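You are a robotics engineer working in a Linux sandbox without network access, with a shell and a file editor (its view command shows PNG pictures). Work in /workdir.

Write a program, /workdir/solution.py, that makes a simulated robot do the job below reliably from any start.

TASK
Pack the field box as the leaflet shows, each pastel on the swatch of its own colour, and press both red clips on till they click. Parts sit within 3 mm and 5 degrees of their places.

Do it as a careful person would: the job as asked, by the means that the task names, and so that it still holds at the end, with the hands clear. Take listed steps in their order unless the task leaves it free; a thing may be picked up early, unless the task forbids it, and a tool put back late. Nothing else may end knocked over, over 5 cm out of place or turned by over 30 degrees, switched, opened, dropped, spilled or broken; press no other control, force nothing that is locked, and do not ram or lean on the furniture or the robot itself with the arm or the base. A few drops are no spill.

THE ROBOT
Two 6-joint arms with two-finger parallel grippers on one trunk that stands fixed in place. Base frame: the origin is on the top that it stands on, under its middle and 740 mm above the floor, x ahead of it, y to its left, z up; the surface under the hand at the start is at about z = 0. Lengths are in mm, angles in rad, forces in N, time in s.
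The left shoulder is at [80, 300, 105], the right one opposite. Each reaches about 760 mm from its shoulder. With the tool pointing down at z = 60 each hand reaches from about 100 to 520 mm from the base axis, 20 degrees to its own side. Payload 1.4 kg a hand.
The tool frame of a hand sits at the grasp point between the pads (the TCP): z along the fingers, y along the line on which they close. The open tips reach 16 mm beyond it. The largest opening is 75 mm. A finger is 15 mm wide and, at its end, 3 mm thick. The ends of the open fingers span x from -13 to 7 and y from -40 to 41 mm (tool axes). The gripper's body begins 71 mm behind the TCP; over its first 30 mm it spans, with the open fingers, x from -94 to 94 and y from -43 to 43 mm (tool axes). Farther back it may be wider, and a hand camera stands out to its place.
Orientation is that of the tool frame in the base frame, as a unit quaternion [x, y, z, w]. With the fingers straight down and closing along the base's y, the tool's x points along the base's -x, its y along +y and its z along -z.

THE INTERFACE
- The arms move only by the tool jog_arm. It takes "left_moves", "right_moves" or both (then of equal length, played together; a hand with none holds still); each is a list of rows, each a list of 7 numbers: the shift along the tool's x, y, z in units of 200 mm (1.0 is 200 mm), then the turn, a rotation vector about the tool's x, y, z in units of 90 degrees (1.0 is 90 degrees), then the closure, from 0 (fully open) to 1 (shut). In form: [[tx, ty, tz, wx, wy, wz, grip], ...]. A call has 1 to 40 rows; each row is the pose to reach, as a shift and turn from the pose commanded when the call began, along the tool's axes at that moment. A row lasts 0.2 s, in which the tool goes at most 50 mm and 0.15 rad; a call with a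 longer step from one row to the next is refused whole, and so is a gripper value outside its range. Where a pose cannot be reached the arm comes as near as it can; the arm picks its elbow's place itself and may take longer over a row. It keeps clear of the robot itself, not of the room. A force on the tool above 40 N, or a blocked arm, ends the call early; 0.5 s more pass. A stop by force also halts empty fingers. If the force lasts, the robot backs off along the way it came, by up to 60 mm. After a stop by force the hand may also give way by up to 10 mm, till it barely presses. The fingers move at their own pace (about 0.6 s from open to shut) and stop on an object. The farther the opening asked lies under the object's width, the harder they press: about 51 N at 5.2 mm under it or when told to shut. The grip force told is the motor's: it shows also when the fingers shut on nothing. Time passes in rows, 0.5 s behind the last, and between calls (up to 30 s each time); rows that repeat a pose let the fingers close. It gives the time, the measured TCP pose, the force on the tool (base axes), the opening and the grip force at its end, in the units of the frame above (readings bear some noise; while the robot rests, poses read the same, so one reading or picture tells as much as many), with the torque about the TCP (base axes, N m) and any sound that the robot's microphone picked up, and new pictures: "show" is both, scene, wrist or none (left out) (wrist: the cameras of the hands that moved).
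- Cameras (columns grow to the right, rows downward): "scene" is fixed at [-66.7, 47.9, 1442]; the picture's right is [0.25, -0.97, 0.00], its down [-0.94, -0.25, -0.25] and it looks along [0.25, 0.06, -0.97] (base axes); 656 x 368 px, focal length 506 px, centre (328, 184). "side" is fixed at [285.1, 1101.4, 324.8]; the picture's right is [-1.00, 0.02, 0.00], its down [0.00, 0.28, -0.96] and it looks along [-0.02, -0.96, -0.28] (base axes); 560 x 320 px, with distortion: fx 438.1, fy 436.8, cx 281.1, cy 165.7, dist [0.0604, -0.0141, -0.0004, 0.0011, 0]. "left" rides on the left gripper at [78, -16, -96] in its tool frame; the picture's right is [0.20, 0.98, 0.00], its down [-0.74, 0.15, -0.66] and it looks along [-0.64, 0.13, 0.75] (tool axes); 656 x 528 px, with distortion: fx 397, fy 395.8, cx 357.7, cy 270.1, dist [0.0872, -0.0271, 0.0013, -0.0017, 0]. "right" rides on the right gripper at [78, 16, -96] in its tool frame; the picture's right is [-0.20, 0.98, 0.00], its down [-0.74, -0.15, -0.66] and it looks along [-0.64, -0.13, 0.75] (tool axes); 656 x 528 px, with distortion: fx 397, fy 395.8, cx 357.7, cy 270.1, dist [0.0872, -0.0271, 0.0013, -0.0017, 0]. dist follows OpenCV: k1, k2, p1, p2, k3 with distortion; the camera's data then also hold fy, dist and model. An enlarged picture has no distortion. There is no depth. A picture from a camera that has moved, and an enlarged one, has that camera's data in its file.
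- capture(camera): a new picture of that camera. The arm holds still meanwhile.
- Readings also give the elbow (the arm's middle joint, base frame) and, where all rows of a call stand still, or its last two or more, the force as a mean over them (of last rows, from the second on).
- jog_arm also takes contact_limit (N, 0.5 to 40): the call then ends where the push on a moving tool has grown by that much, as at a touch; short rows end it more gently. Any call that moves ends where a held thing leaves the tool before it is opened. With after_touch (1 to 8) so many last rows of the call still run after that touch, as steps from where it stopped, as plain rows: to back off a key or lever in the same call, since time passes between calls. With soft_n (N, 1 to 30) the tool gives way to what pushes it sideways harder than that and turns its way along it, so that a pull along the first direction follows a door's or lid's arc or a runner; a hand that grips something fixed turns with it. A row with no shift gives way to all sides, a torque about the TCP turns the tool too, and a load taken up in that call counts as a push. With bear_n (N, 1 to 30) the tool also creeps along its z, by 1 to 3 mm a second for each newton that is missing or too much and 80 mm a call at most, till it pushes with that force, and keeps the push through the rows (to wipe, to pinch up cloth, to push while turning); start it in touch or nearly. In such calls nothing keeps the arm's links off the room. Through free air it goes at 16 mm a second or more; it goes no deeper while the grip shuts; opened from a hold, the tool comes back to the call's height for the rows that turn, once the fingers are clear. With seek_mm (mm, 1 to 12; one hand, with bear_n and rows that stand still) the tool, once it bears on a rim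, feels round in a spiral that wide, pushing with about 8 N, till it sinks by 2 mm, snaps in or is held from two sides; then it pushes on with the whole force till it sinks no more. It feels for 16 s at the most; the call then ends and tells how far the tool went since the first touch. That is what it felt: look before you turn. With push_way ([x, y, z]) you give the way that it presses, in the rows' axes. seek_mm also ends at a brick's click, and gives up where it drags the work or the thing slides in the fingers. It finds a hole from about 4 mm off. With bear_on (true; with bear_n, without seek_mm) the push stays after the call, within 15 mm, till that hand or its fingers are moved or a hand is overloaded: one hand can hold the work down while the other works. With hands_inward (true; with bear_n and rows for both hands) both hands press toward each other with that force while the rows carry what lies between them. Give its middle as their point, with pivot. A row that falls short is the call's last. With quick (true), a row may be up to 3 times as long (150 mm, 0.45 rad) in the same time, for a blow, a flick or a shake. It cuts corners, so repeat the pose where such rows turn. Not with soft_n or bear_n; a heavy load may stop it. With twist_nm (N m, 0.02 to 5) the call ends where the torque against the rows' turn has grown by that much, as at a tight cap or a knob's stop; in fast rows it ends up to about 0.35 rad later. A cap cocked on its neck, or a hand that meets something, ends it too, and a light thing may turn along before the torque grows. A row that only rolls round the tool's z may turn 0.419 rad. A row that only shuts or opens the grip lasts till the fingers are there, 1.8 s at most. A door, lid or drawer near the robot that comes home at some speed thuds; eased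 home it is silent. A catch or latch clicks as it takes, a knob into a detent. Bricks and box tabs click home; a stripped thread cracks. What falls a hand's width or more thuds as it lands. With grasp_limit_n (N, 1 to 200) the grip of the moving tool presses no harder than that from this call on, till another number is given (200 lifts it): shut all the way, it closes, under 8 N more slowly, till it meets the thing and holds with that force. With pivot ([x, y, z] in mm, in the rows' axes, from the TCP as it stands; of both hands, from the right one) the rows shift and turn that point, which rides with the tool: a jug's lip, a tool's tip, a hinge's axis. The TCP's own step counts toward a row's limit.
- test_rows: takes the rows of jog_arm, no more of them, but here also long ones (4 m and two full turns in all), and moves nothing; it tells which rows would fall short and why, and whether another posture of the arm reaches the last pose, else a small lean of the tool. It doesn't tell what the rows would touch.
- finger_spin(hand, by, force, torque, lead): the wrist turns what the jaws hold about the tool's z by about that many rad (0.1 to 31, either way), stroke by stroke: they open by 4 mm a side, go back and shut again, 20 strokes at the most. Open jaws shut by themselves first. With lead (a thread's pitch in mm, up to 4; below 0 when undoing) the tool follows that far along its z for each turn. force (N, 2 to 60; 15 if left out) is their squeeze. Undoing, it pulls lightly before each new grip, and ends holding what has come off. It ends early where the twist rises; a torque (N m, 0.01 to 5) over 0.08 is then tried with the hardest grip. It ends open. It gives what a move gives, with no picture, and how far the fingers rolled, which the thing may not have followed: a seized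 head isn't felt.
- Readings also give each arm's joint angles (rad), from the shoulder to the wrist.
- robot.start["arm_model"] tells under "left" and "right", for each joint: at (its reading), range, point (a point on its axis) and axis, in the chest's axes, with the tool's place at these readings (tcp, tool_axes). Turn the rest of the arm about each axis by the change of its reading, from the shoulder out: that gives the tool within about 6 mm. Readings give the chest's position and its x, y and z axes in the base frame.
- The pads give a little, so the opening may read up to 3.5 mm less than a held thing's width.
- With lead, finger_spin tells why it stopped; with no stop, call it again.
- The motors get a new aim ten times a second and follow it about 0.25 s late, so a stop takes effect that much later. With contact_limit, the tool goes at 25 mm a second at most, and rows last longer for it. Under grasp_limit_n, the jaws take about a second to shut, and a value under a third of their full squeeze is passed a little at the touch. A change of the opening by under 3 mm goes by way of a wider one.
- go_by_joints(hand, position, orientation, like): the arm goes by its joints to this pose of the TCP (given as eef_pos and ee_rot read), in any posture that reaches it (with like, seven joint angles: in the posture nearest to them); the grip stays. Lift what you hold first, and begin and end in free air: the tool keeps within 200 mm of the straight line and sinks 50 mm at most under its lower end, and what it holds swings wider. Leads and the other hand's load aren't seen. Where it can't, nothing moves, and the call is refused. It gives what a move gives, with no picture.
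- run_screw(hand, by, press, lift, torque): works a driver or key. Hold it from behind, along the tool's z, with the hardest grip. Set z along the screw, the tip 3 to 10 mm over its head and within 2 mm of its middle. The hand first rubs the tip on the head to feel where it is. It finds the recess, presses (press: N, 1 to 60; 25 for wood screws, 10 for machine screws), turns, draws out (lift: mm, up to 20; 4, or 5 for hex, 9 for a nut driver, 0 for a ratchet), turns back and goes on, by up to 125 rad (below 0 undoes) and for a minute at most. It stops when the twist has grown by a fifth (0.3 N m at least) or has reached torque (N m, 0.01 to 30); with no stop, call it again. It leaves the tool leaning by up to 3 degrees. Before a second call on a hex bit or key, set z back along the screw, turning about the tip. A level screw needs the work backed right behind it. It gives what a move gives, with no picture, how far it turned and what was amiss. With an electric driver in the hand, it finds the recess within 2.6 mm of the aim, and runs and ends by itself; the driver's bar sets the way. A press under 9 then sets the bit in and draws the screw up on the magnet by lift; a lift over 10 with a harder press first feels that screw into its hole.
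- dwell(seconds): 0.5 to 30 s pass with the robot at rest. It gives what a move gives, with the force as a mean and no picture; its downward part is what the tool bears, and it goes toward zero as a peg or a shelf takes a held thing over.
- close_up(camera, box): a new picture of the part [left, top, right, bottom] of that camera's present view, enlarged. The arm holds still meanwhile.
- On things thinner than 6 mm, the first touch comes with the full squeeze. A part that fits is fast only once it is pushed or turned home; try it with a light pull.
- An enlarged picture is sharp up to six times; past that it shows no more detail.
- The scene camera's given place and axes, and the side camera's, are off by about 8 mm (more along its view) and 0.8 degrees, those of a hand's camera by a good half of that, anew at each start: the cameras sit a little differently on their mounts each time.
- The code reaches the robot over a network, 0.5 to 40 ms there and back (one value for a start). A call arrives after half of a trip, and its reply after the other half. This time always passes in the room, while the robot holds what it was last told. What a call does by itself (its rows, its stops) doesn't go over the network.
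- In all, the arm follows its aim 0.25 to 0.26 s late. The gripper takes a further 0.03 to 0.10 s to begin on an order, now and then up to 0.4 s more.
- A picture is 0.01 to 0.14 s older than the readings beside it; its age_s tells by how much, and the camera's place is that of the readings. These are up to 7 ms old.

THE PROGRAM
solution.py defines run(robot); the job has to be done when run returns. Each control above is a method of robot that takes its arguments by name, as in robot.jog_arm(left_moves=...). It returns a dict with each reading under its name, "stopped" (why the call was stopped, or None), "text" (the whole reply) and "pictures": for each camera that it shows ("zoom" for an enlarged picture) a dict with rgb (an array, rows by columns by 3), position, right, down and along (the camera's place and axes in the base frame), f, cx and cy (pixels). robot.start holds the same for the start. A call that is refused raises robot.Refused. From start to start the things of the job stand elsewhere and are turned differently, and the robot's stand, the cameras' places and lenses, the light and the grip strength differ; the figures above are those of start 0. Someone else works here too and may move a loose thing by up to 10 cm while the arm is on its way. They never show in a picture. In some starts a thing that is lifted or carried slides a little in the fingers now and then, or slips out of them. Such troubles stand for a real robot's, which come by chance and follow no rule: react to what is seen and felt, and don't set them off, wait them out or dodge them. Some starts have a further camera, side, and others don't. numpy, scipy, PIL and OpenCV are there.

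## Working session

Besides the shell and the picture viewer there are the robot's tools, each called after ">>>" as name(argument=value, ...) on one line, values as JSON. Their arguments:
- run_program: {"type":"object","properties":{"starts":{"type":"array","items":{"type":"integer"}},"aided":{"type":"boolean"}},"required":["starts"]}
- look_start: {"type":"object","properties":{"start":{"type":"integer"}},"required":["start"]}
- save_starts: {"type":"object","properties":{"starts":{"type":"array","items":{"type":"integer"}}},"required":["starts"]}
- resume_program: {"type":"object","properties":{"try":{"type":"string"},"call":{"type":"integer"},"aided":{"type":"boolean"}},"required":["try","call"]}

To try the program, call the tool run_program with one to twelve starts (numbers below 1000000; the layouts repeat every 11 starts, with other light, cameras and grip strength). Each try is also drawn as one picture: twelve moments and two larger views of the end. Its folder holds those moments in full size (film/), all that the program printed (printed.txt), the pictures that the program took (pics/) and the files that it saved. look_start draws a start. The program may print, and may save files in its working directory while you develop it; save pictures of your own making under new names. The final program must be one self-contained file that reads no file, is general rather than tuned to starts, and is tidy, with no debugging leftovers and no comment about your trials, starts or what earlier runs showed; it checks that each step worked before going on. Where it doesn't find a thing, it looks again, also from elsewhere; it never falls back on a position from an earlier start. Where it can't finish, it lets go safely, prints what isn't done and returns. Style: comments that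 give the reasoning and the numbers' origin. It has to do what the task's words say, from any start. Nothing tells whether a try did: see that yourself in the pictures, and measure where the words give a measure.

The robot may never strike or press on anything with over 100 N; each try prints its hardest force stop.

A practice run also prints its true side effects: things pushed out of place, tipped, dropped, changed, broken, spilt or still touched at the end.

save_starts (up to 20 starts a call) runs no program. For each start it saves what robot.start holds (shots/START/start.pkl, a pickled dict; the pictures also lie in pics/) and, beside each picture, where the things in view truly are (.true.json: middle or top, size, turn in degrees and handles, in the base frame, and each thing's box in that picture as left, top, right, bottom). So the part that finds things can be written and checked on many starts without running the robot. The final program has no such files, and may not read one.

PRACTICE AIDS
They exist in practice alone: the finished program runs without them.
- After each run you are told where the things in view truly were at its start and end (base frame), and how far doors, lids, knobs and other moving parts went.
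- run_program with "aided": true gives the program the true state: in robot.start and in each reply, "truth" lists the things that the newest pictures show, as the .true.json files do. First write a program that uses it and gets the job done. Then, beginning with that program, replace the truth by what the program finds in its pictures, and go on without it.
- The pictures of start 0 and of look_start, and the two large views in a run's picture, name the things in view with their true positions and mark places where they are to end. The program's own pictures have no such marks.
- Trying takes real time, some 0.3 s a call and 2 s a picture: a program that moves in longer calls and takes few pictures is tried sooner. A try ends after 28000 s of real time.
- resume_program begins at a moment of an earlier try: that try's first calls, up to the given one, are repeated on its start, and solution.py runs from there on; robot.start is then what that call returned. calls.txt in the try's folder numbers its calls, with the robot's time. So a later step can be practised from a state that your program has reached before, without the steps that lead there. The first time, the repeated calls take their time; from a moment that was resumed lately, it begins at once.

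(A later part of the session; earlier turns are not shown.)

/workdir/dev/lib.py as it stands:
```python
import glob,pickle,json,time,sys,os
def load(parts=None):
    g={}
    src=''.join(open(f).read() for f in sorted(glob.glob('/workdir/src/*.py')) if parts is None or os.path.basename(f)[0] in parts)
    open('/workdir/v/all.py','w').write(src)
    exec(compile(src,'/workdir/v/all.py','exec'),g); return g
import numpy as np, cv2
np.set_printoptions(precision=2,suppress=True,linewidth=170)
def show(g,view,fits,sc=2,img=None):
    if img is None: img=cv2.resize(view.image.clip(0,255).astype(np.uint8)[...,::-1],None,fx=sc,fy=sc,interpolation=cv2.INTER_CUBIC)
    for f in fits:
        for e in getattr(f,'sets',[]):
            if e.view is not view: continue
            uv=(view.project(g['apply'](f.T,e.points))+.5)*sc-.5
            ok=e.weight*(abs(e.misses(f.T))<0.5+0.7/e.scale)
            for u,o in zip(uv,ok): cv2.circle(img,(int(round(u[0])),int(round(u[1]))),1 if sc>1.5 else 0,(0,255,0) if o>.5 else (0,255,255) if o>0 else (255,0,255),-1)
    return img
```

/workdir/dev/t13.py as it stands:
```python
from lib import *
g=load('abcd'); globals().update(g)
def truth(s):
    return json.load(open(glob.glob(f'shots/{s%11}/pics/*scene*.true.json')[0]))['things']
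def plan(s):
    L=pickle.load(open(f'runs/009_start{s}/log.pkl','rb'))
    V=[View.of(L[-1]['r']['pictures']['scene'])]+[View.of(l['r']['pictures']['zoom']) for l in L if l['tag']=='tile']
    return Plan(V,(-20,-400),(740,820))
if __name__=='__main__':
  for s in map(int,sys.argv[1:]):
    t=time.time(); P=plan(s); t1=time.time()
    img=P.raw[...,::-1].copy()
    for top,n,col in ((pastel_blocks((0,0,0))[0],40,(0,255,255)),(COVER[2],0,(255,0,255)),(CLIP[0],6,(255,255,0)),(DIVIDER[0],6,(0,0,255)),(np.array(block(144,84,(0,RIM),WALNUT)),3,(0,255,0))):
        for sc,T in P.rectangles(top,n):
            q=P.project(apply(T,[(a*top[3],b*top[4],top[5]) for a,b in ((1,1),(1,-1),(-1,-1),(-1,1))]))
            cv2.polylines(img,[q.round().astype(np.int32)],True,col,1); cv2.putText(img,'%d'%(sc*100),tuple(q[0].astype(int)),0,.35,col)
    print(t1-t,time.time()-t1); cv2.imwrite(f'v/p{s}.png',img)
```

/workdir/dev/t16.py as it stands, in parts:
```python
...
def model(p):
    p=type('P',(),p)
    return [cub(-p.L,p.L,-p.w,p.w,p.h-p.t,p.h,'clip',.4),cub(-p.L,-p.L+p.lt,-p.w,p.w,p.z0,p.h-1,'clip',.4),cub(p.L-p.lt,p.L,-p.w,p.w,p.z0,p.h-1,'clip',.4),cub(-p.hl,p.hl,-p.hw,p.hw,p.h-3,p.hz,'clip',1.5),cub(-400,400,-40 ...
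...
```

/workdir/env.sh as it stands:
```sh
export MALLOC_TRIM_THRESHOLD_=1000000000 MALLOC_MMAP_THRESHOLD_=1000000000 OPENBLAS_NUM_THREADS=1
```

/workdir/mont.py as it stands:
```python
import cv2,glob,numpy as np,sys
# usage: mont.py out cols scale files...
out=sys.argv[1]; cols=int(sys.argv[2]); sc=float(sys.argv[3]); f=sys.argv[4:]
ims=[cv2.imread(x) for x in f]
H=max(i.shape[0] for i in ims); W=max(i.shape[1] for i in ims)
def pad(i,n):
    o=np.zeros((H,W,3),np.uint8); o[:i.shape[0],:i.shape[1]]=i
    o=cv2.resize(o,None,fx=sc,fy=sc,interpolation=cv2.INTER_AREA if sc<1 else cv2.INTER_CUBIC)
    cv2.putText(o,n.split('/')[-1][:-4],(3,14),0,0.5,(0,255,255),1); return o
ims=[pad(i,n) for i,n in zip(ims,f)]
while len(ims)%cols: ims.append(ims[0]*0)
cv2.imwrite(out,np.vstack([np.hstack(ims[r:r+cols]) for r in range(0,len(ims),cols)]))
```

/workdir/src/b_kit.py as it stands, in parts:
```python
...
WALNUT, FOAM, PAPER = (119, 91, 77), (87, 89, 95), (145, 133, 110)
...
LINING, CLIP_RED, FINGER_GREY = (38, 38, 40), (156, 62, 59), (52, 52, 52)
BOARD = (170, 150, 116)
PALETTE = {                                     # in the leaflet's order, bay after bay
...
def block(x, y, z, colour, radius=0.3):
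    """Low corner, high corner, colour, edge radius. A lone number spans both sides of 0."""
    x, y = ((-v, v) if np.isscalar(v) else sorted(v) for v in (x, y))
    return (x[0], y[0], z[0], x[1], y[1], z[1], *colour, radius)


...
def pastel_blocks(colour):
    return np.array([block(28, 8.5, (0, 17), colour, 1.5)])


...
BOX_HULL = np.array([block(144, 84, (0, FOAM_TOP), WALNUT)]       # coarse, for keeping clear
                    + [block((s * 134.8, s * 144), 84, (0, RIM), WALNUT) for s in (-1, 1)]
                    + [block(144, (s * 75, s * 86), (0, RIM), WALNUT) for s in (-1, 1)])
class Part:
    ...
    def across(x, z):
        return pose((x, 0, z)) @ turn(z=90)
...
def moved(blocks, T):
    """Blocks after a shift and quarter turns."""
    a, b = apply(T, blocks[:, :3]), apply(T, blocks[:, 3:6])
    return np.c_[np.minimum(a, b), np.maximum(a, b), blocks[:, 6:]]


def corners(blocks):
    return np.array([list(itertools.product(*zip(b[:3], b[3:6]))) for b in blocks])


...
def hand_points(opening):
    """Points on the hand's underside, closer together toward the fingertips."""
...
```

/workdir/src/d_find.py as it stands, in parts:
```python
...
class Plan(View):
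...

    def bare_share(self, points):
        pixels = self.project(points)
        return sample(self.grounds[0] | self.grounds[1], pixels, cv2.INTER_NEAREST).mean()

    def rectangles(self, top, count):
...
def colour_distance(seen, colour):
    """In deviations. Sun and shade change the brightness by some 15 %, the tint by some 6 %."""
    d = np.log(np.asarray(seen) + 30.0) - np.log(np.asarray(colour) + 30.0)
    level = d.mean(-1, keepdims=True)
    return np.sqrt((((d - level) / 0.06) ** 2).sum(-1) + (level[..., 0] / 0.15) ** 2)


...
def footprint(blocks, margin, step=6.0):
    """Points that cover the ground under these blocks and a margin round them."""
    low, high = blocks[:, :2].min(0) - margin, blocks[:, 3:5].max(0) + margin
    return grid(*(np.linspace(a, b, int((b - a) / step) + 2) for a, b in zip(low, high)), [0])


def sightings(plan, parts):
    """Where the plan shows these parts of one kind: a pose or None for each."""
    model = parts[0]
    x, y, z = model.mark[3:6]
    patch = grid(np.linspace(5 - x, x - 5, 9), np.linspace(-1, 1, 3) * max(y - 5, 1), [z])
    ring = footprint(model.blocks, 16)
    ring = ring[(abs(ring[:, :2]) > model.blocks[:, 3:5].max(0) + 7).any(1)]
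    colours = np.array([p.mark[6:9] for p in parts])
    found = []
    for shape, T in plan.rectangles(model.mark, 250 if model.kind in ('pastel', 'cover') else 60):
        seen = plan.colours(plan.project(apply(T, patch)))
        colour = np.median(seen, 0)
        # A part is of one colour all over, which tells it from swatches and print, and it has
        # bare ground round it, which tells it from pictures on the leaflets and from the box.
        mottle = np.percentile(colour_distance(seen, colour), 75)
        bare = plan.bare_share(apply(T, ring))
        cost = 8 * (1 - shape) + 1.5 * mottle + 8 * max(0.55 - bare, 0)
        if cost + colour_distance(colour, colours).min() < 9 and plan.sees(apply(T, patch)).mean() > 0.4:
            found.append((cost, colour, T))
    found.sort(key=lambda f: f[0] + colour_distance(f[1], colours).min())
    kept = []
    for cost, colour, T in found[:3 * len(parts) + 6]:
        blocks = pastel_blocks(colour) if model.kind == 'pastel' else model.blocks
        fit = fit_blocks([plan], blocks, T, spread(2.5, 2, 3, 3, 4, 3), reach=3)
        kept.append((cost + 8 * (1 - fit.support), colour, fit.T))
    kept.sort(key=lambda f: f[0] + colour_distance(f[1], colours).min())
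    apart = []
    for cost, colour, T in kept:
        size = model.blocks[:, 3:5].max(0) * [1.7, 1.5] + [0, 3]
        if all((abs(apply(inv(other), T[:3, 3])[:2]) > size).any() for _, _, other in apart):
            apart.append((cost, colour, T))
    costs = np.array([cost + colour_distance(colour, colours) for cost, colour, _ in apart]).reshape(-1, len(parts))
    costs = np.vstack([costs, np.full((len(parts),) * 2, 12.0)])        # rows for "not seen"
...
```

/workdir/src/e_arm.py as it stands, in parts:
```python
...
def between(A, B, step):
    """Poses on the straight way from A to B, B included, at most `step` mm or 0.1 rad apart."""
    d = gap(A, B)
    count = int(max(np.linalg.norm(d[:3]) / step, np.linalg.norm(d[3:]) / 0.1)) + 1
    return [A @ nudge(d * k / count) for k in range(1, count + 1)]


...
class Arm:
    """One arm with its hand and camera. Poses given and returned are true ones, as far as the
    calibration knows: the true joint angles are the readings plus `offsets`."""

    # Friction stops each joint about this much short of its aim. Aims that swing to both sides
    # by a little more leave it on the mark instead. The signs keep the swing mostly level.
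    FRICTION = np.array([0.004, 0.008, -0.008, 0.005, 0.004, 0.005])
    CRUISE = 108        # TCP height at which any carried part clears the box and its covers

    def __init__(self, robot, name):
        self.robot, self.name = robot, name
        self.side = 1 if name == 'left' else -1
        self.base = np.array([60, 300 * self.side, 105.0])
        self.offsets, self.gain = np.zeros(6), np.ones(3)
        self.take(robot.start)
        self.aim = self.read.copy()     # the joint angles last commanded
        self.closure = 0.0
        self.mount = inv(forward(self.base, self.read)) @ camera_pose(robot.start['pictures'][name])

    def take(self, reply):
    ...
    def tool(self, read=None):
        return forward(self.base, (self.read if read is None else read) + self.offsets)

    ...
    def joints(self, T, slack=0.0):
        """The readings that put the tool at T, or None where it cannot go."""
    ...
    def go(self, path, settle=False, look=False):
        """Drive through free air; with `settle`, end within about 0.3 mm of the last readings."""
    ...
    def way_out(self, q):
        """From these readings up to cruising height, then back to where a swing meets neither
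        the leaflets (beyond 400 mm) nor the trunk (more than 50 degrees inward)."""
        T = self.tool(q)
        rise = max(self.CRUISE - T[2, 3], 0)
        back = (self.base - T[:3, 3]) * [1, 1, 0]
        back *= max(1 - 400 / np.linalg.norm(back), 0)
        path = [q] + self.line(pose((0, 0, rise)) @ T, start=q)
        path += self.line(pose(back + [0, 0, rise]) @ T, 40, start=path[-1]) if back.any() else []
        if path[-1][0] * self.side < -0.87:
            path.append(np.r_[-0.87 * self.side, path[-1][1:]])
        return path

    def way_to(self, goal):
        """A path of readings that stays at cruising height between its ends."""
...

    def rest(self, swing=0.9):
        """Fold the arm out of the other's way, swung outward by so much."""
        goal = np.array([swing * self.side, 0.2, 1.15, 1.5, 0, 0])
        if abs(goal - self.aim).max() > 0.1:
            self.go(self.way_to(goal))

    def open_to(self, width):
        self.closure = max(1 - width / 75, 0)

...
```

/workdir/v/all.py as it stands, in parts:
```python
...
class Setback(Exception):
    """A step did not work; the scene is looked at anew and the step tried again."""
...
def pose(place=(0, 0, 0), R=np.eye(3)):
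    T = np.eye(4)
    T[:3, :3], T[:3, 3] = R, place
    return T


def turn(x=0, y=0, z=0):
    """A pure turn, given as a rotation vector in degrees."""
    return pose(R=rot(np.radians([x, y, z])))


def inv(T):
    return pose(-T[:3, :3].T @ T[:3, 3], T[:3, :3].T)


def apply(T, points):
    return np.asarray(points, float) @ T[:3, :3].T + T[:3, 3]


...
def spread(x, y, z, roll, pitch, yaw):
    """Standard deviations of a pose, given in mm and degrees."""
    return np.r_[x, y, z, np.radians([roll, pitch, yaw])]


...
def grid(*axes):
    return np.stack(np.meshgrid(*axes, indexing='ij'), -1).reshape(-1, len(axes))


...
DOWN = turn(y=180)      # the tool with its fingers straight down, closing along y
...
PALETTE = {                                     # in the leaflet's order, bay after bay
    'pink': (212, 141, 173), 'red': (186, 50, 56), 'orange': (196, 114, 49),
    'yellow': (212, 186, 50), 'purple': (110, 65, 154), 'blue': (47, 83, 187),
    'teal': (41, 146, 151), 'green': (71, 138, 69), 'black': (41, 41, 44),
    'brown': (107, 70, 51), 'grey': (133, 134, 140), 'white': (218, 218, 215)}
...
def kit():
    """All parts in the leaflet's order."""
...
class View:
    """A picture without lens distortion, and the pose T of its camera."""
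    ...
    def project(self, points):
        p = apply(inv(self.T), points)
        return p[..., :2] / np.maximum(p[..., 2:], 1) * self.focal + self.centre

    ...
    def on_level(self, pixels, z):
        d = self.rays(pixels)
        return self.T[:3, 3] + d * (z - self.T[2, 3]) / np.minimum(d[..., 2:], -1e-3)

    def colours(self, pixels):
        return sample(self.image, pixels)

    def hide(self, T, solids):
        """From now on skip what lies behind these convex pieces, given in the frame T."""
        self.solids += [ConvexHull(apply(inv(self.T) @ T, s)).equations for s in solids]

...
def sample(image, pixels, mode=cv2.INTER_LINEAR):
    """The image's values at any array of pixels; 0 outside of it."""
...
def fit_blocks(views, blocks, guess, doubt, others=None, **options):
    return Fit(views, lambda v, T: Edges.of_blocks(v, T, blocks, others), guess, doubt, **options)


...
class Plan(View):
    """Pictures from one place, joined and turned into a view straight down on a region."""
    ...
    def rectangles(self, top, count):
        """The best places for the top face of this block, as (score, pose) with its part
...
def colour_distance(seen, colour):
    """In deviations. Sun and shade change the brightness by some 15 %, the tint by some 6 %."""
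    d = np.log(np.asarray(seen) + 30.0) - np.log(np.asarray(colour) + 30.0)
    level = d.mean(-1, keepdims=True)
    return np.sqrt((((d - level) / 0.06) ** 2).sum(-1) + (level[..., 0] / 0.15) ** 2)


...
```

```bash
cd /workdir; . ./env.sh
cat > dev/t20.py <<'E'
from lib import *
g=load('abcde'); globals().update(g)
from t13 import truth
D=pickle.load(open('v/scenes.pkl','rb')); ims=[]
for s,(V,B) in D.items():
    V=[View(*v) for v in V]; P=Plan(V,(-20,-400),(740,820)); K=[p for p in kit() if p.kind=='pastel']; m=K[0]
    R=P.rectangles(m.mark,250); patch=grid(np.linspace(-23,23,9),[-3.5,0,3.5],[17]); row=[]
    for t in truth(s)[1:13]:
        i=np.argmin([np.linalg.norm(T[:2,3]-t['centre'][:2]) for _,T in R]); sh,T=R[i]
        seen=P.colours(P.project(apply(T,patch))); c=np.median(seen,0); d=colour_distance(c,np.array(list(PALETTE.values()))); k=d.argmin()
        if k in (1,2,3):
            f=fit_blocks([P],pastel_blocks(c),T,spread(2.5,2,1,2,2,3),reach=3)
            row.append((k,'%d:rank%d sh%.2f mo%.1f cd%.1f su%.2f %s'%(k,i,sh,np.percentile(colour_distance(seen,c),75),d[k],f.support,c.round())))
            if k==2: u=P.project(T[:3,3]).astype(int); ims.append(cv2.resize(P.raw[u[1]-35:u[1]+35,u[0]-35:u[0]+35,::-1],None,fx=2.5,fy=2.5))
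    print(s,' | '.join(r for _,r in sorted(row)))
cv2.imwrite('v/a.png',np.hstack([i for i in ims if i.shape==ims[0].shape]))
E
python3 dev/t20.py
```

```text
11 1:rank25 sh0.89 mo1.5 cd0.4 su0.99 [192.  52.  56.] | 2:rank28 sh0.89 mo1.7 cd1.0 su0.94 [194. 113.  54.] | 3:rank0 sh1.00 mo1.5 cd0.6 su0.93 [223. 186.  50.]
12 1:rank4 sh0.92 mo1.3 cd0.5 su1.00 [187.  53.  58.] | 2:rank10 sh0.90 mo1.8 cd1.0 su1.00 [170.  99.  44.] | 3:rank0 sh0.97 mo1.2 cd2.1 su0.96 [208. 190.  63.]
13 1:rank21 sh0.88 mo1.3 cd0.6 su0.96 [169.  46.  51.] | 2:rank28 sh0.84 mo1.9 cd0.6 su1.00 [197. 118.  53.] | 3:rank22 sh0.87 mo1.6 cd1.3 su0.71 [179. 153.  44.]
14 1:rank27 sh0.89 mo1.3 cd0.1 su1.00 [184.  49.  56.] | 2:rank3 sh0.94 mo1.9 cd3.8 su0.99 [214. 119.  33.] | 3:rank15 sh0.92 mo1.3 cd0.3 su1.00 [217. 190.  53.]
15 1:rank17 sh0.89 mo1.1 cd0.2 su0.94 [189.  50.  57.] | 2:rank25 sh0.87 mo2.1 cd0.9 su1.00 [185. 104.  49.] | 3:rank7 sh0.90 mo1.4 cd0.8 su0.99 [218. 192.  57.]
16 1:rank25 sh0.90 mo1.3 cd0.4 su1.00 [178.  50.  55.] | 2:rank38 sh0.86 mo2.0 cd0.3 su1.00 [195. 117.  50.] | 3:rank2 sh0.97 mo1.6 cd0.7 su0.89 [197. 178.  50.]
17 1:rank20 sh0.90 mo1.8 cd0.9 su1.00 [165.  46.  48.] | 2:rank30 sh0.88 mo2.2 cd0.3 su1.00 [198. 112.  48.] | 3:rank2 sh0.95 mo1.5 cd0.3 su0.96 [223. 190.  53.]
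18 1:rank21 sh0.89 mo0.8 cd0.6 su0.97 [186.  47.  53.] | 2:rank34 sh0.85 mo2.0 cd0.4 su1.00 [202. 116.  53.] | 3:rank11 sh0.93 mo1.7 cd0.8 su1.00 [219. 191.  56.]
19 1:rank7 sh0.91 mo0.9 cd1.0 su0.99 [210.  53.  59.] | 2:rank2 sh0.92 mo2.2 cd0.8 su1.00 [186. 109.  50.] | 3:rank1 sh0.94 mo1.4 cd0.6 su0.99 [212. 190.  54.]
20 1:rank28 sh0.90 mo1.3 cd0.2 su1.00 [192.  52.  58.] | 2:rank16 sh0.93 mo1.8 cd0.6 su0.99 [209. 120.  56.] | 3:rank2 sh0.97 mo1.4 cd0.4 su0.95 [226. 197.  54.]
21 1:rank20 sh0.90 mo1.3 cd0.5 su0.99 [191.  55.  60.] | 2:rank46 sh0.85 mo2.0 cd0.6 su0.98 [209. 122.  56.] | 3:rank1 sh0.99 mo1.4 cd0.4 su0.93 [219. 190.  54.]
```

View /workdir/v/a.png

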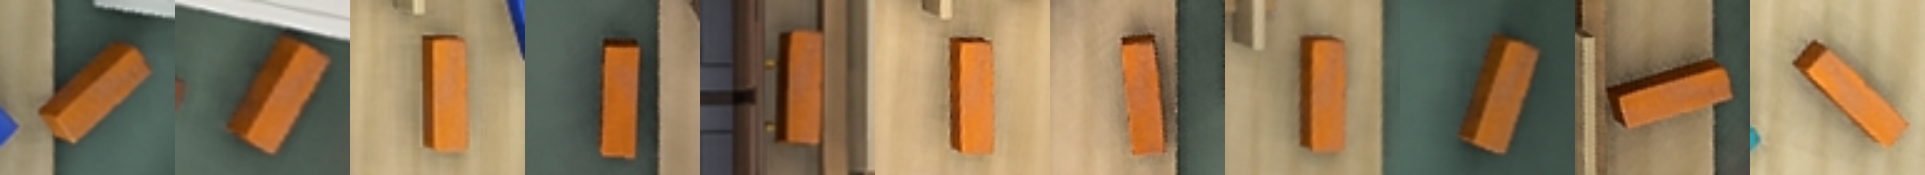

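```bash
cd /workdir; . ./env.sh
python3 - <<'E'
s=open('src/d_find.py').read()
s=s.replace('''    d = np.log(np.asarray(seen) + 30.0) - np.log(np.asarray(colour) + 30.0)
''','''    sheen = 15 + 0.3 * np.max(colour, -1, keepdims=True)      # swamps a strong colour's weak channels
    d = np.log(seen + sheen) - np.log(colour + sheen)
''').replace("(d - level) / 0.06) ** 2).sum(-1) + (level[..., 0] / 0.15)","(d - level) / 0.05) ** 2).sum(-1) + (level[..., 0] / 0.13)")
s=s.replace("some 15 %, the tint by some 6 %","some 13 %, the tint by some 5 %")
s=s.replace('''        fit = fit_blocks([plan], blocks, T, spread(2.5, 2, 3, 3, 4, 3), reach=3)
''','''        fit = fit_blocks([plan], blocks, plan.grounded(T, blocks), spread(2.5, 2, 1, 2, 3, 3), reach=3)
''')
s=s.replace('''    def bare_share(self, points):
        pixels = self.project(points)
        return sample(self.grounds[0] | self.grounds[1], pixels, cv2.INTER_NEAREST).mean()
''','''    def ground_shares(self, points):
        """How many of these points show the bare table, and how many the bare board."""
        pixels = self.project(points)
        return np.array([sample(mask, pixels, cv2.INTER_NEAREST).mean() for mask in self.grounds])

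    def grounded(self, T, blocks):
        """T moved along the line of sight to the height of the ground round the part."""
        table, board = self.ground_shares(apply(T, ring(blocks))) + 0.01
        sight = T[:3, 3] - self.T[:3, 3]
        return pose(sight * (BOARD_TOP * board / (table + board) - T[2, 3]) / sight[2]) @ T

    def map_clutter(self, known):
        """Note the big things that are neither ground nor one of the known (pose, blocks)."""
        other = self.valid & ~(self.grounds[0] | self.grounds[1])
        for T, blocks in known:
            outline = cv2.convexHull(self.project(apply(T, corners(blocks))).reshape(-1, 2).astype(np.int32))
            cv2.fillConvexPoly(other, outline, 0)
            cv2.polylines(other, [outline], True, 0, 5)
        other = cv2.morphologyEx(cv2.morphologyEx(other, cv2.MORPH_CLOSE, np.ones((5, 5))), cv2.MORPH_OPEN, np.ones((21, 21)))
        paper = (self.image.min(2) > 0.75 * self.image.max(2)) & (self.image[..., 1] > 110)
        count, labels, _, middles = cv2.connectedComponentsWithStats(other)
        leaflets = np.isin(labels, [k for k in range(1, count) if paper[labels == k].mean() > 0.3
                                    and self.on_level(middles[k], 0)[0] > 200])
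        self.distances = [cv2.distanceTransform((mask == 0).astype(np.uint8), cv2.DIST_L2, 3) * self.PIXEL
                          for mask in (leaflets, other)]
        first = np.where(leaflets.any(1), leaflets.argmax(1), 9999).astype(np.float32)
        first = cv2.erode(first[:, None], np.ones((161, 1)))[:, 0]
        self.feet = self.on_level(np.c_[first, np.arange(len(first))], 0)[:, 0]

    def clutter_gap(self, points):
        """How far points are from that clutter. Leaflets lean back from their lower edge at
        about 57 degrees; anything else, such as a cloth, is taken to be 45 mm high."""
        pixels = self.project(points).clip(0, np.array(self.valid.shape[::-1]) - 1.01)
        beside_leaflet, beside_any = (sample(d, pixels) for d in self.distances)
        foot = self.feet[pixels[:, 1].astype(int)]
        above_leaflet = 0.545 * points[:, 2] - 0.84 * (points[:, 0] - foot)
        return np.minimum(np.maximum(beside_leaflet, above_leaflet), np.maximum(beside_any, points[:, 2] - 45))
''')
s=s.replace('''def sightings(''','''def ring(blocks):
    points = footprint(blocks, 16)
    return points[(abs(points[:, :2]) > blocks[:, 3:5].max(0) + 7).any(1)]


def sightings(''')
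s=s.replace('''    ring = footprint(model.blocks, 16)
    ring = ring[(abs(ring[:, :2]) > model.blocks[:, 3:5].max(0) + 7).any(1)]
''','''    surround = ring(model.blocks)
''').replace("plan.bare_share(apply(T, ring))","plan.ground_shares(apply(T, surround)).sum()")
s=s.replace("mottle = np.percentile(colour_distance(seen, colour), 75)","mottle = np.percentile(np.linalg.norm(seen - colour, axis=1), 75) / (0.06 * colour.max() + 5)")
open('src/d_find.py','w').write(s)
s=open('src/b_kit.py').read()
s=s.replace("BOARD = (170, 150, 116)","BOARD, BOARD_TOP = (170, 150, 116), 8           # the board that most of the kit lies on")
open('src/b_kit.py','w').write(s)
s=open('src/e_arm.py').read()
s=s.replace("    CRUISE = 108        # TCP height at which any carried part clears the box and its covers\n","").replace("self.CRUISE","self.cruise")
s=s.replace("        self.closure = 0.0\n","        self.closure = 0.0\n        self.cruise = 125               # TCP height for getting about; the job adapts it\n")
a=s.index("    def rest("); b=s.index("    def open_to")
s=s[:a]+'''    def travel(self, goal, **options):
        self.go(self.way_to(goal), **options)

    def rest(self, parked=False):
        """Swing outward, clear of the other arm; parked, also out of the scene camera's way."""
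        goal = self.near(pose(self.base * [1, 1, 0]) @ turn(z=55 * self.side) @ pose((215, 0, self.cruise)) @ DOWN)
        if parked:
            goal = np.array([parked * self.side, 0.2, 1.15, 1.5, 0, 0])
        if abs(goal - self.aim).max() > 0.1 and (parked or self.aim[0] * self.side < 0.8):
            self.travel(goal)

'''+s[b:]
open('src/e_arm.py','w').write(s)
E
cat > src/f_plan.py <<'E'
# ---------------------------------------------------------------- choosing grasps

TIP = np.array([-1, 0, 8])      # the middle of the fingertips' rounding, whose radius is 8
ROBOT = np.array([block(48, 48, (0, 45), FOAM), block(28, 28, (0, 700), FOAM),       # trunk
                  block((10, 112), (255, 345), (0, 150), FOAM), block((10, 112), (-345, -255), (0, 150), FOAM)])


class Grasp:
    """A way to take a part. `held` is the part's pose in the tool frame once the pads have
    squared it up; `reach` is the tool's pose in the part's frame just before they close."""

    def __init__(self, part, side, along, pitch, lean, twist, play):
        self.side, self.pitch, self.play = side, pitch, play
        self.width = 2 * part.hold[3 if side % 180 else 4]
        middle = pose((0, 0, part.tip + 8)) @ turn(z=side) @ DOWN @ pose((along, 0, 0))
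        hand = turn(y=pitch) @ pose(-TIP)
        self.held, self.reach = inv(middle @ hand), middle @ turn(x=lean, z=twist) @ hand
        self.opening = min(self.width + 2 * play + 0.3 * (abs(lean) + abs(twist)), 75)
        self.cost = ((pitch / 12) ** 2 + (abs(lean) + abs(twist)) / 3 + 5 * (side % 180 > 0)
                     + abs(along - part.along[0]) / 5 + 1.5 * (play < 7))


def grasps(part):
    """All ways to take a part, the plainest first. Only a pastel is light and short enough to
    be taken by its ends, at a slant or askew."""
    if part.kind != 'pastel':
        options = grid([0, 180], part.along, [0, -10, 10, -20], [0], [0], [7, 4])
    else:
        pitches = [0, -10, 10, -20, 20, -30, 30, -38]
        options = np.vstack([grid([0, 180], part.along, pitches, [0], [0], [7, 4]),
                             grid([90, 270], [0], pitches, [0], [0], [7, 4]),
                             grid([0, 180], [0, 12], pitches, [-18, -9, 0, 9, 18], [-20, -10, 0, 10, 20], [7])])
    return sorted((Grasp(part, *o) for o in np.unique(options, axis=0)), key=lambda g: g.cost)


def block_gap(points, T, blocks):
    """Distance from the points to the nearest of these blocks; negative inside."""
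    p = apply(inv(T), points)[:, None]
    d = np.maximum(blocks[:, :3] - p, p - blocks[:, 3:6])
    return (np.linalg.norm(d.clip(0), axis=2) + d.max(2).clip(max=0)).min()


def crowding(room):
    """The cost of having only so many mm of room; the map is good to about 2."""
    return 0.1 * max(8 - room, 0) ** 2 + 4 * max(2 - room, 0)


class Scene:
    """What is known of where things are, and what follows for the arms."""

    def __init__(self):
        self.parts = kit()
        self.box, self.plan = None, None
        self.shunned = {}       # extra cost for kinds of grasp that did not work

    def contents(self):
        """The packed parts' blocks, in the box's frame."""
        return np.vstack([np.empty((0, 10))] + [moved(p.blocks, p.seat) for p in self.parts if p.packed])

    def things(self, but=None):
        return [(self.box, np.vstack([BOX_HULL, self.contents()]))] + [
            (p.T, p.blocks) for p in self.parts if p.T is not None and p is not but]

    def room(self, points, but=None):
        """How far these points keep from everything except the ground and one part."""
        middle = points.mean(0)
        span = np.linalg.norm(points - middle, axis=1).max()
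        near = [(T, blocks) for T, blocks in self.things(but)
                if np.linalg.norm(T[:3, 3] - middle) < span + abs(blocks[:, :6]).max() * 1.3 + 40]
        return min([self.plan.clutter_gap(points).min(), block_gap(points, np.eye(4), ROBOT) - 10]
                   + [block_gap(points, T, blocks) for T, blocks in near])

    def hand_cost(self, arm, T, opening, part, rise=12):
        """The cost of bringing the hand to T from above; infinite where the arm cannot."""
        if arm.joints(T, 0.06) is None or arm.joints(pose((0, 0, rise)) @ T, 0.03) is None:
            return np.inf
        points = apply(T, hand_points(opening))
        sunk = max(min(part.T[2, 3] if part.T is not None else 9, BOARD_TOP) + 2 - points[:, 2].min(), 0)
        return crowding(self.room(points, part)) + 3 * sunk

    def seating(self, arm, part, held, width):
        """The cost of packing a part that is held so, and which way round to do it."""
        slant = np.degrees(np.arccos(-held[2, 2]))
        if slant > (24 if part.kind == 'pastel' else 14):
            return np.inf, None
        seats = part.seat, part.seat @ turn(z=180)
        costs = [self.hand_cost(arm, self.box @ s @ inv(held), width + 6, part, part.entry + 8) for s in seats]
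        return min(costs), seats[np.argmin(costs)]

    def best_grasp(self, part, arms, T, direct, limit):
        """The cheapest (cost, arm, grasp) for a part lying at T. Direct: it must also serve
        to pack the part; else it only has to lift it."""
        best = limit, None, None
        for grasp in part.grasps:
            for arm in arms:
                cost = grasp.cost + self.shunned.get((part, arm, grasp.side), 0)
                if cost < best[0]:
                    cost += self.hand_cost(arm, T @ grasp.reach, grasp.opening, part)
                if cost < best[0] and direct:
                    cost += self.seating(arm, part, grasp.held, grasp.width)[0] / 3
                if cost < best[0]:
                    best = cost, arm, grasp
        return best

    def choose(self, part, arms):
        """Pack in one go where that is not much more awkward than setting down in between."""
        lifting = self.best_grasp(part, arms, part.T, False, 80)
        direct = self.best_grasp(part, arms, part.T, True, lifting[0] + 7)
        _, arm, grasp = direct if direct[1] else lifting
        if arm is None:
            raise Setback(f'no arm gets at the {part.name}')
        return arm, grasp

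    def free_spot(self, arm, part, held, width, arms):
        """A pose on bare, even ground where this arm can set the part down and either arm can
        take it up for packing."""
        area = footprint(part.blocks, 12)
        here = arm.tool()[:2, 3]
        spots = grid(np.arange(140, 461, 20), np.arange(-160, 561, 20))
        spots = spots[np.argsort(np.linalg.norm(spots - self.box[:2, 3], axis=1) + 0.3 * np.linalg.norm(spots - here, axis=1))]
        best = np.inf, None
        for rank, (x, y, yaw) in enumerate((*spot, yaw) for spot in spots for yaw in range(0, 180, 30)):
            if rank / 150 > best[0]:
                break
            T = pose((x, y, 0)) @ turn(z=yaw)
            table, board = self.plan.ground_shares(apply(T, area))
            if max(table, board) < 0.97 or not self.plan.even(apply(T, area)):
                continue
            T[2, 3] = BOARD_TOP * (board > table)
            cost = rank / 150 + crowding(self.room(apply(T, area) + [0, 0, 15], part))
            if cost < best[0]:
                ways = T, T @ turn(z=180)
                costs = [self.hand_cost(arm, W @ inv(held), width + 12, part) for W in ways]
                cost, T = cost + min(costs), ways[np.argmin(costs)]
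            if cost < best[0]:
                more, taker, _ = self.best_grasp(part, arms, T, True, min(best[0] - cost, 8))
                if taker:
                    best = cost + more, T
        if best[1] is None:
            raise Setback(f'no free spot for the {part.name}')
        return best[1]


E
python3 - <<'E'
s=open('/workdir/src/f_plan.py').read()
s=s.replace("        self.box, self.plan = None, None\n","        self.grasps = {p.kind: p for p in self.parts}\n        self.grasps = {kind: grasps(p) for kind, p in self.grasps.items()}\n        self.box, self.plan = None, None\n").replace("in part.grasps:","in self.grasps[part.kind]:")
open('/workdir/src/f_plan.py','w').write(s)
s=open('/workdir/src/d_find.py').read()
s=s.replace('''    def grounded(''','''    def even(self, points):
        """Whether no edge runs through these points."""
        pixels = self.project(points)
        return (np.max([sample(m, pixels, cv2.INTER_NEAREST) for m in self.across[::2]], 0) > 7).mean() < 0.04

    def grounded(''')
open('/workdir/src/d_find.py','w').write(s)
E
cat > dev/t21.py <<'E'
from lib import *
g=load('abcdef'); globals().update(g)
D=pickle.load(open('v/scenes.pkl','rb'))
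class R: start=pickle.load(open('shots/0/start.pkl','rb'))
arms=[Arm(R,'left'),Arm(R,'right')]
for s,(V,B) in D.items():
    if len(sys.argv)>1 and str(s) not in sys.argv: continue
    V=[View(*v) for v in V]; P=Plan(V,(-20,-400),(740,820)); S=Scene(); S.box=B; S.plan=P
    P.hide(B,corners(BOX_HULL))
    for kind in ('cover','clip','divider','pastel'):
        ps=[p for p in S.parts if p.kind==kind]
        for T,p in zip(sightings(P,ps),ps):
            p.T=T
            if T is not None: P.hide(T,corners(p.blocks))
    P.map_clutter(S.things()); t=time.time(); out=[]
    img=P.raw[...,::-1].copy(); img[P.distances[1]==0]//=2; img[P.distances[0]==0]//=np.array([1,3,3],np.uint8)
    for p in S.parts:
        try:
            a,gr=S.choose(p,arms); T=p.T@gr.reach; room=S.room(apply(T,hand_points(gr.opening)),p)
            c,seat=S.seating(a,p,gr.held,gr.width); o=a.name[0]
            if gr.cost>0 or room<6: o+='(%d,%d s%d p%d c%.0f r%.0f)'%(*p.T[:2,3],gr.side,gr.pitch,gr.cost,room)
            for u in P.project(apply(T,hand_points(gr.opening))[:250:3]*[1,1,0]+[0,0,20]): cv2.circle(img,tuple(u.astype(int)),0,(255,255,255))
            if c==np.inf:
                a.read=a.near(T); W=S.free_spot(a,p,gr.held,gr.width,arms); o+='>%d,%d'%tuple(W[:2,3])
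            elif c>4: o+='!%.0f'%c
        except Setback as e: o=str(e)
        out.append(o); p.T=None; p.packed=True
    print(s,' '.join(out),'t%.0f'%(time.time()-t)); cv2.imwrite(f'v/p{s}.png',img)
E
python3 dev/t21.py; python3 mont.py v/a.png 4 0.75 v/p12.png v/p13.png v/p15.png v/p17.png
```

```text
11 l l r>160,140 l!9 r(530,-120 s180 p-20 c3 r6)>160,160 l(100,142 s90 p0 c5 r22)!9 l!9 r>260,0 l(347,-70 s0 p-10 c1 r35)!13 l!9 l!9 l(491,100 s0 p-10 c1 r0)!13 l!9 l(454,-14 s0 p-10 c1 r45)!13 l l l l r>140,-140 t15
12 l l l(495,23 s0 p-10 c2 r11)!13 l!9 r(656,-68 s180 p-38 c15 r0)>420,-20 l!9 l(175,168 s0 p0 c3 r5)!9 l!9 l!9 l(476,120 s0 p10 c4 r2)!10 r!9 r(577,-61 s0 p-30 c9 r9)>420,-20 l!9 l!9 l l l r>360,-60 l t11
13 l l r(179,-133 s180 p10 c1 r17)!10 r(555,-48 s0 p-20 c6 r12)!16 r(459,-7 s180 p-10 c1 r25)!13 l(401,111 s90 p0 c5 r7)!9 r(492,-177 s180 p0 c3 r18)!9 r(503,36 s0 p0 c3 r17)!9 l!9 l(492,200 s0 p-10 c3 r4)!13 r(476,-102 s180 p-10 c1 r20)!13 r!9 r!9 l!9 l l l l r(299,-176 s0 p-10 c1 r31) t4
14 l l r>260,0 l(91,147 s0 p10 c1 r12)!10 l!9 l!9 l(318,-141 s180 p10 c2 r4)!10 l(481,84 s0 p10 c2 r17)!10 r>260,0 l!9 l!9 l(450,-6 s0 p-10 c1 r33)!13 l!9 r(511,-28 s180 p-20 c3 r24)!16 l l l l r>140,20 t7
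15 l l l!9 l!9 l(407,252 s180 p0 c2 r5)!9 l!9 r>160,100 l(458,-1 s0 p-10 c1 r19)!13 r(605,-94 s90 p-38 c15 r4)>360,0 l!9 r(452,-222 s180 p-10 c1 r19)!13 l(492,257 s0 p-10 c4 r5)!13 l(88,50 s0 p10 c1 r7)!10 l(247,23 s0 p0 c0 r4)!9 l l l l r>160,100 t10
16 l l l(88,-114 s0 p10 c1 r11)!10 l(341,-89 s0 p-10 c1 r46)!13 l(456,-7 s0 p-10 c2 r35)!13 l(43,118 s90 p0 c5 r16)!9 r>320,0 l!9 l!9 r(603,-54 s180 p-30 c9 r9)>360,0 l(110,154 s0 p10 c1 r5)!10 l!9 l(487,72 s0 p-10 c4 r6)!13 r(528,-101 s0 p-20 c6 r12)!16 l l l l r>160,100 t13
17 l l r>140,160 r(620,-112 s0 p10 c7 r0)>140,-40 r(494,-4 s0 p10 c1 r27)>140,-40 l!9 l!9 l!9 r>140,160 l!9 l!9 l(109,-130 s0 p-10 c1 r10)!13 l(124,1 s180 p10 c2 r5)!10 l(476,76 s0 p10 c1 r17)!10 l l l r>160,-100 l t15
18 l l l(109,73 s0 p0 c3 r14)!9 l(494,97 s270 p0 c5 r9)!9 l(475,9 s180 p10 c4 r20)!10 l!9 l(483,159 s180 p-20 c3 r6)!16 l!9 l!9 r(569,-87 s180 p10 c7 r16)>160,80 l(117,168 s0 p10 c4 r5)!10 r(487,-160 s0 p-10 c1 r9)!13 l(94,-5 s0 p30 c6 r7)>160,140 l(243,-134 s0 p-10 c1 r27)!13 l l l l r>160,100 t14
19 l l r>300,0 l!9 r(594,-106 s90 p-38 c17 r5)>300,0 r>300,0 l!9 l(458,-5 s0 p-10 c2 r17)!13 l!9 l!9 l(73,76 s0 p10 c1 r7)!10 l(138,216 s270 p20 c9 r0)!10 l!9 r(463,-148 s0 p-10 c2 r30)!13 l l l l r>160,100 t13
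20 l l l(127,-87 s0 p10 c1 r15)!10 l(144,189 s90 p0 c6 r4)!9 l(486,156 s180 p-20 c6 r5)!16 l!9 r(566,-91 s180 p20 c3 r8)>160,40 l!9 r>240,-20 r(524,-159 s0 p-30 c10 r6)>160,120 l!9 l(480,57 s0 p-10 c1 r4)!13 r(454,-203 s180 p-10 c1 r23)!13 l(106,71 s0 p0 c3 r7)!9 l l l no free spot for the clip 1 l t16
21 l l l!9 l(486,151 s0 p10 c6 r2)!10 r>320,20 l(495,221 s180 p-20 c5 r7)!16 l!9 r(468,-170 s180 p-10 c1 r17)>320,20 l(381,-89 s0 p0 c3 r33)!9 l!9 l!9 l!9 l!9 l(135,102 s0 p0 c3 r13)!9 l l l no free spot for the clip 1 l t9
```

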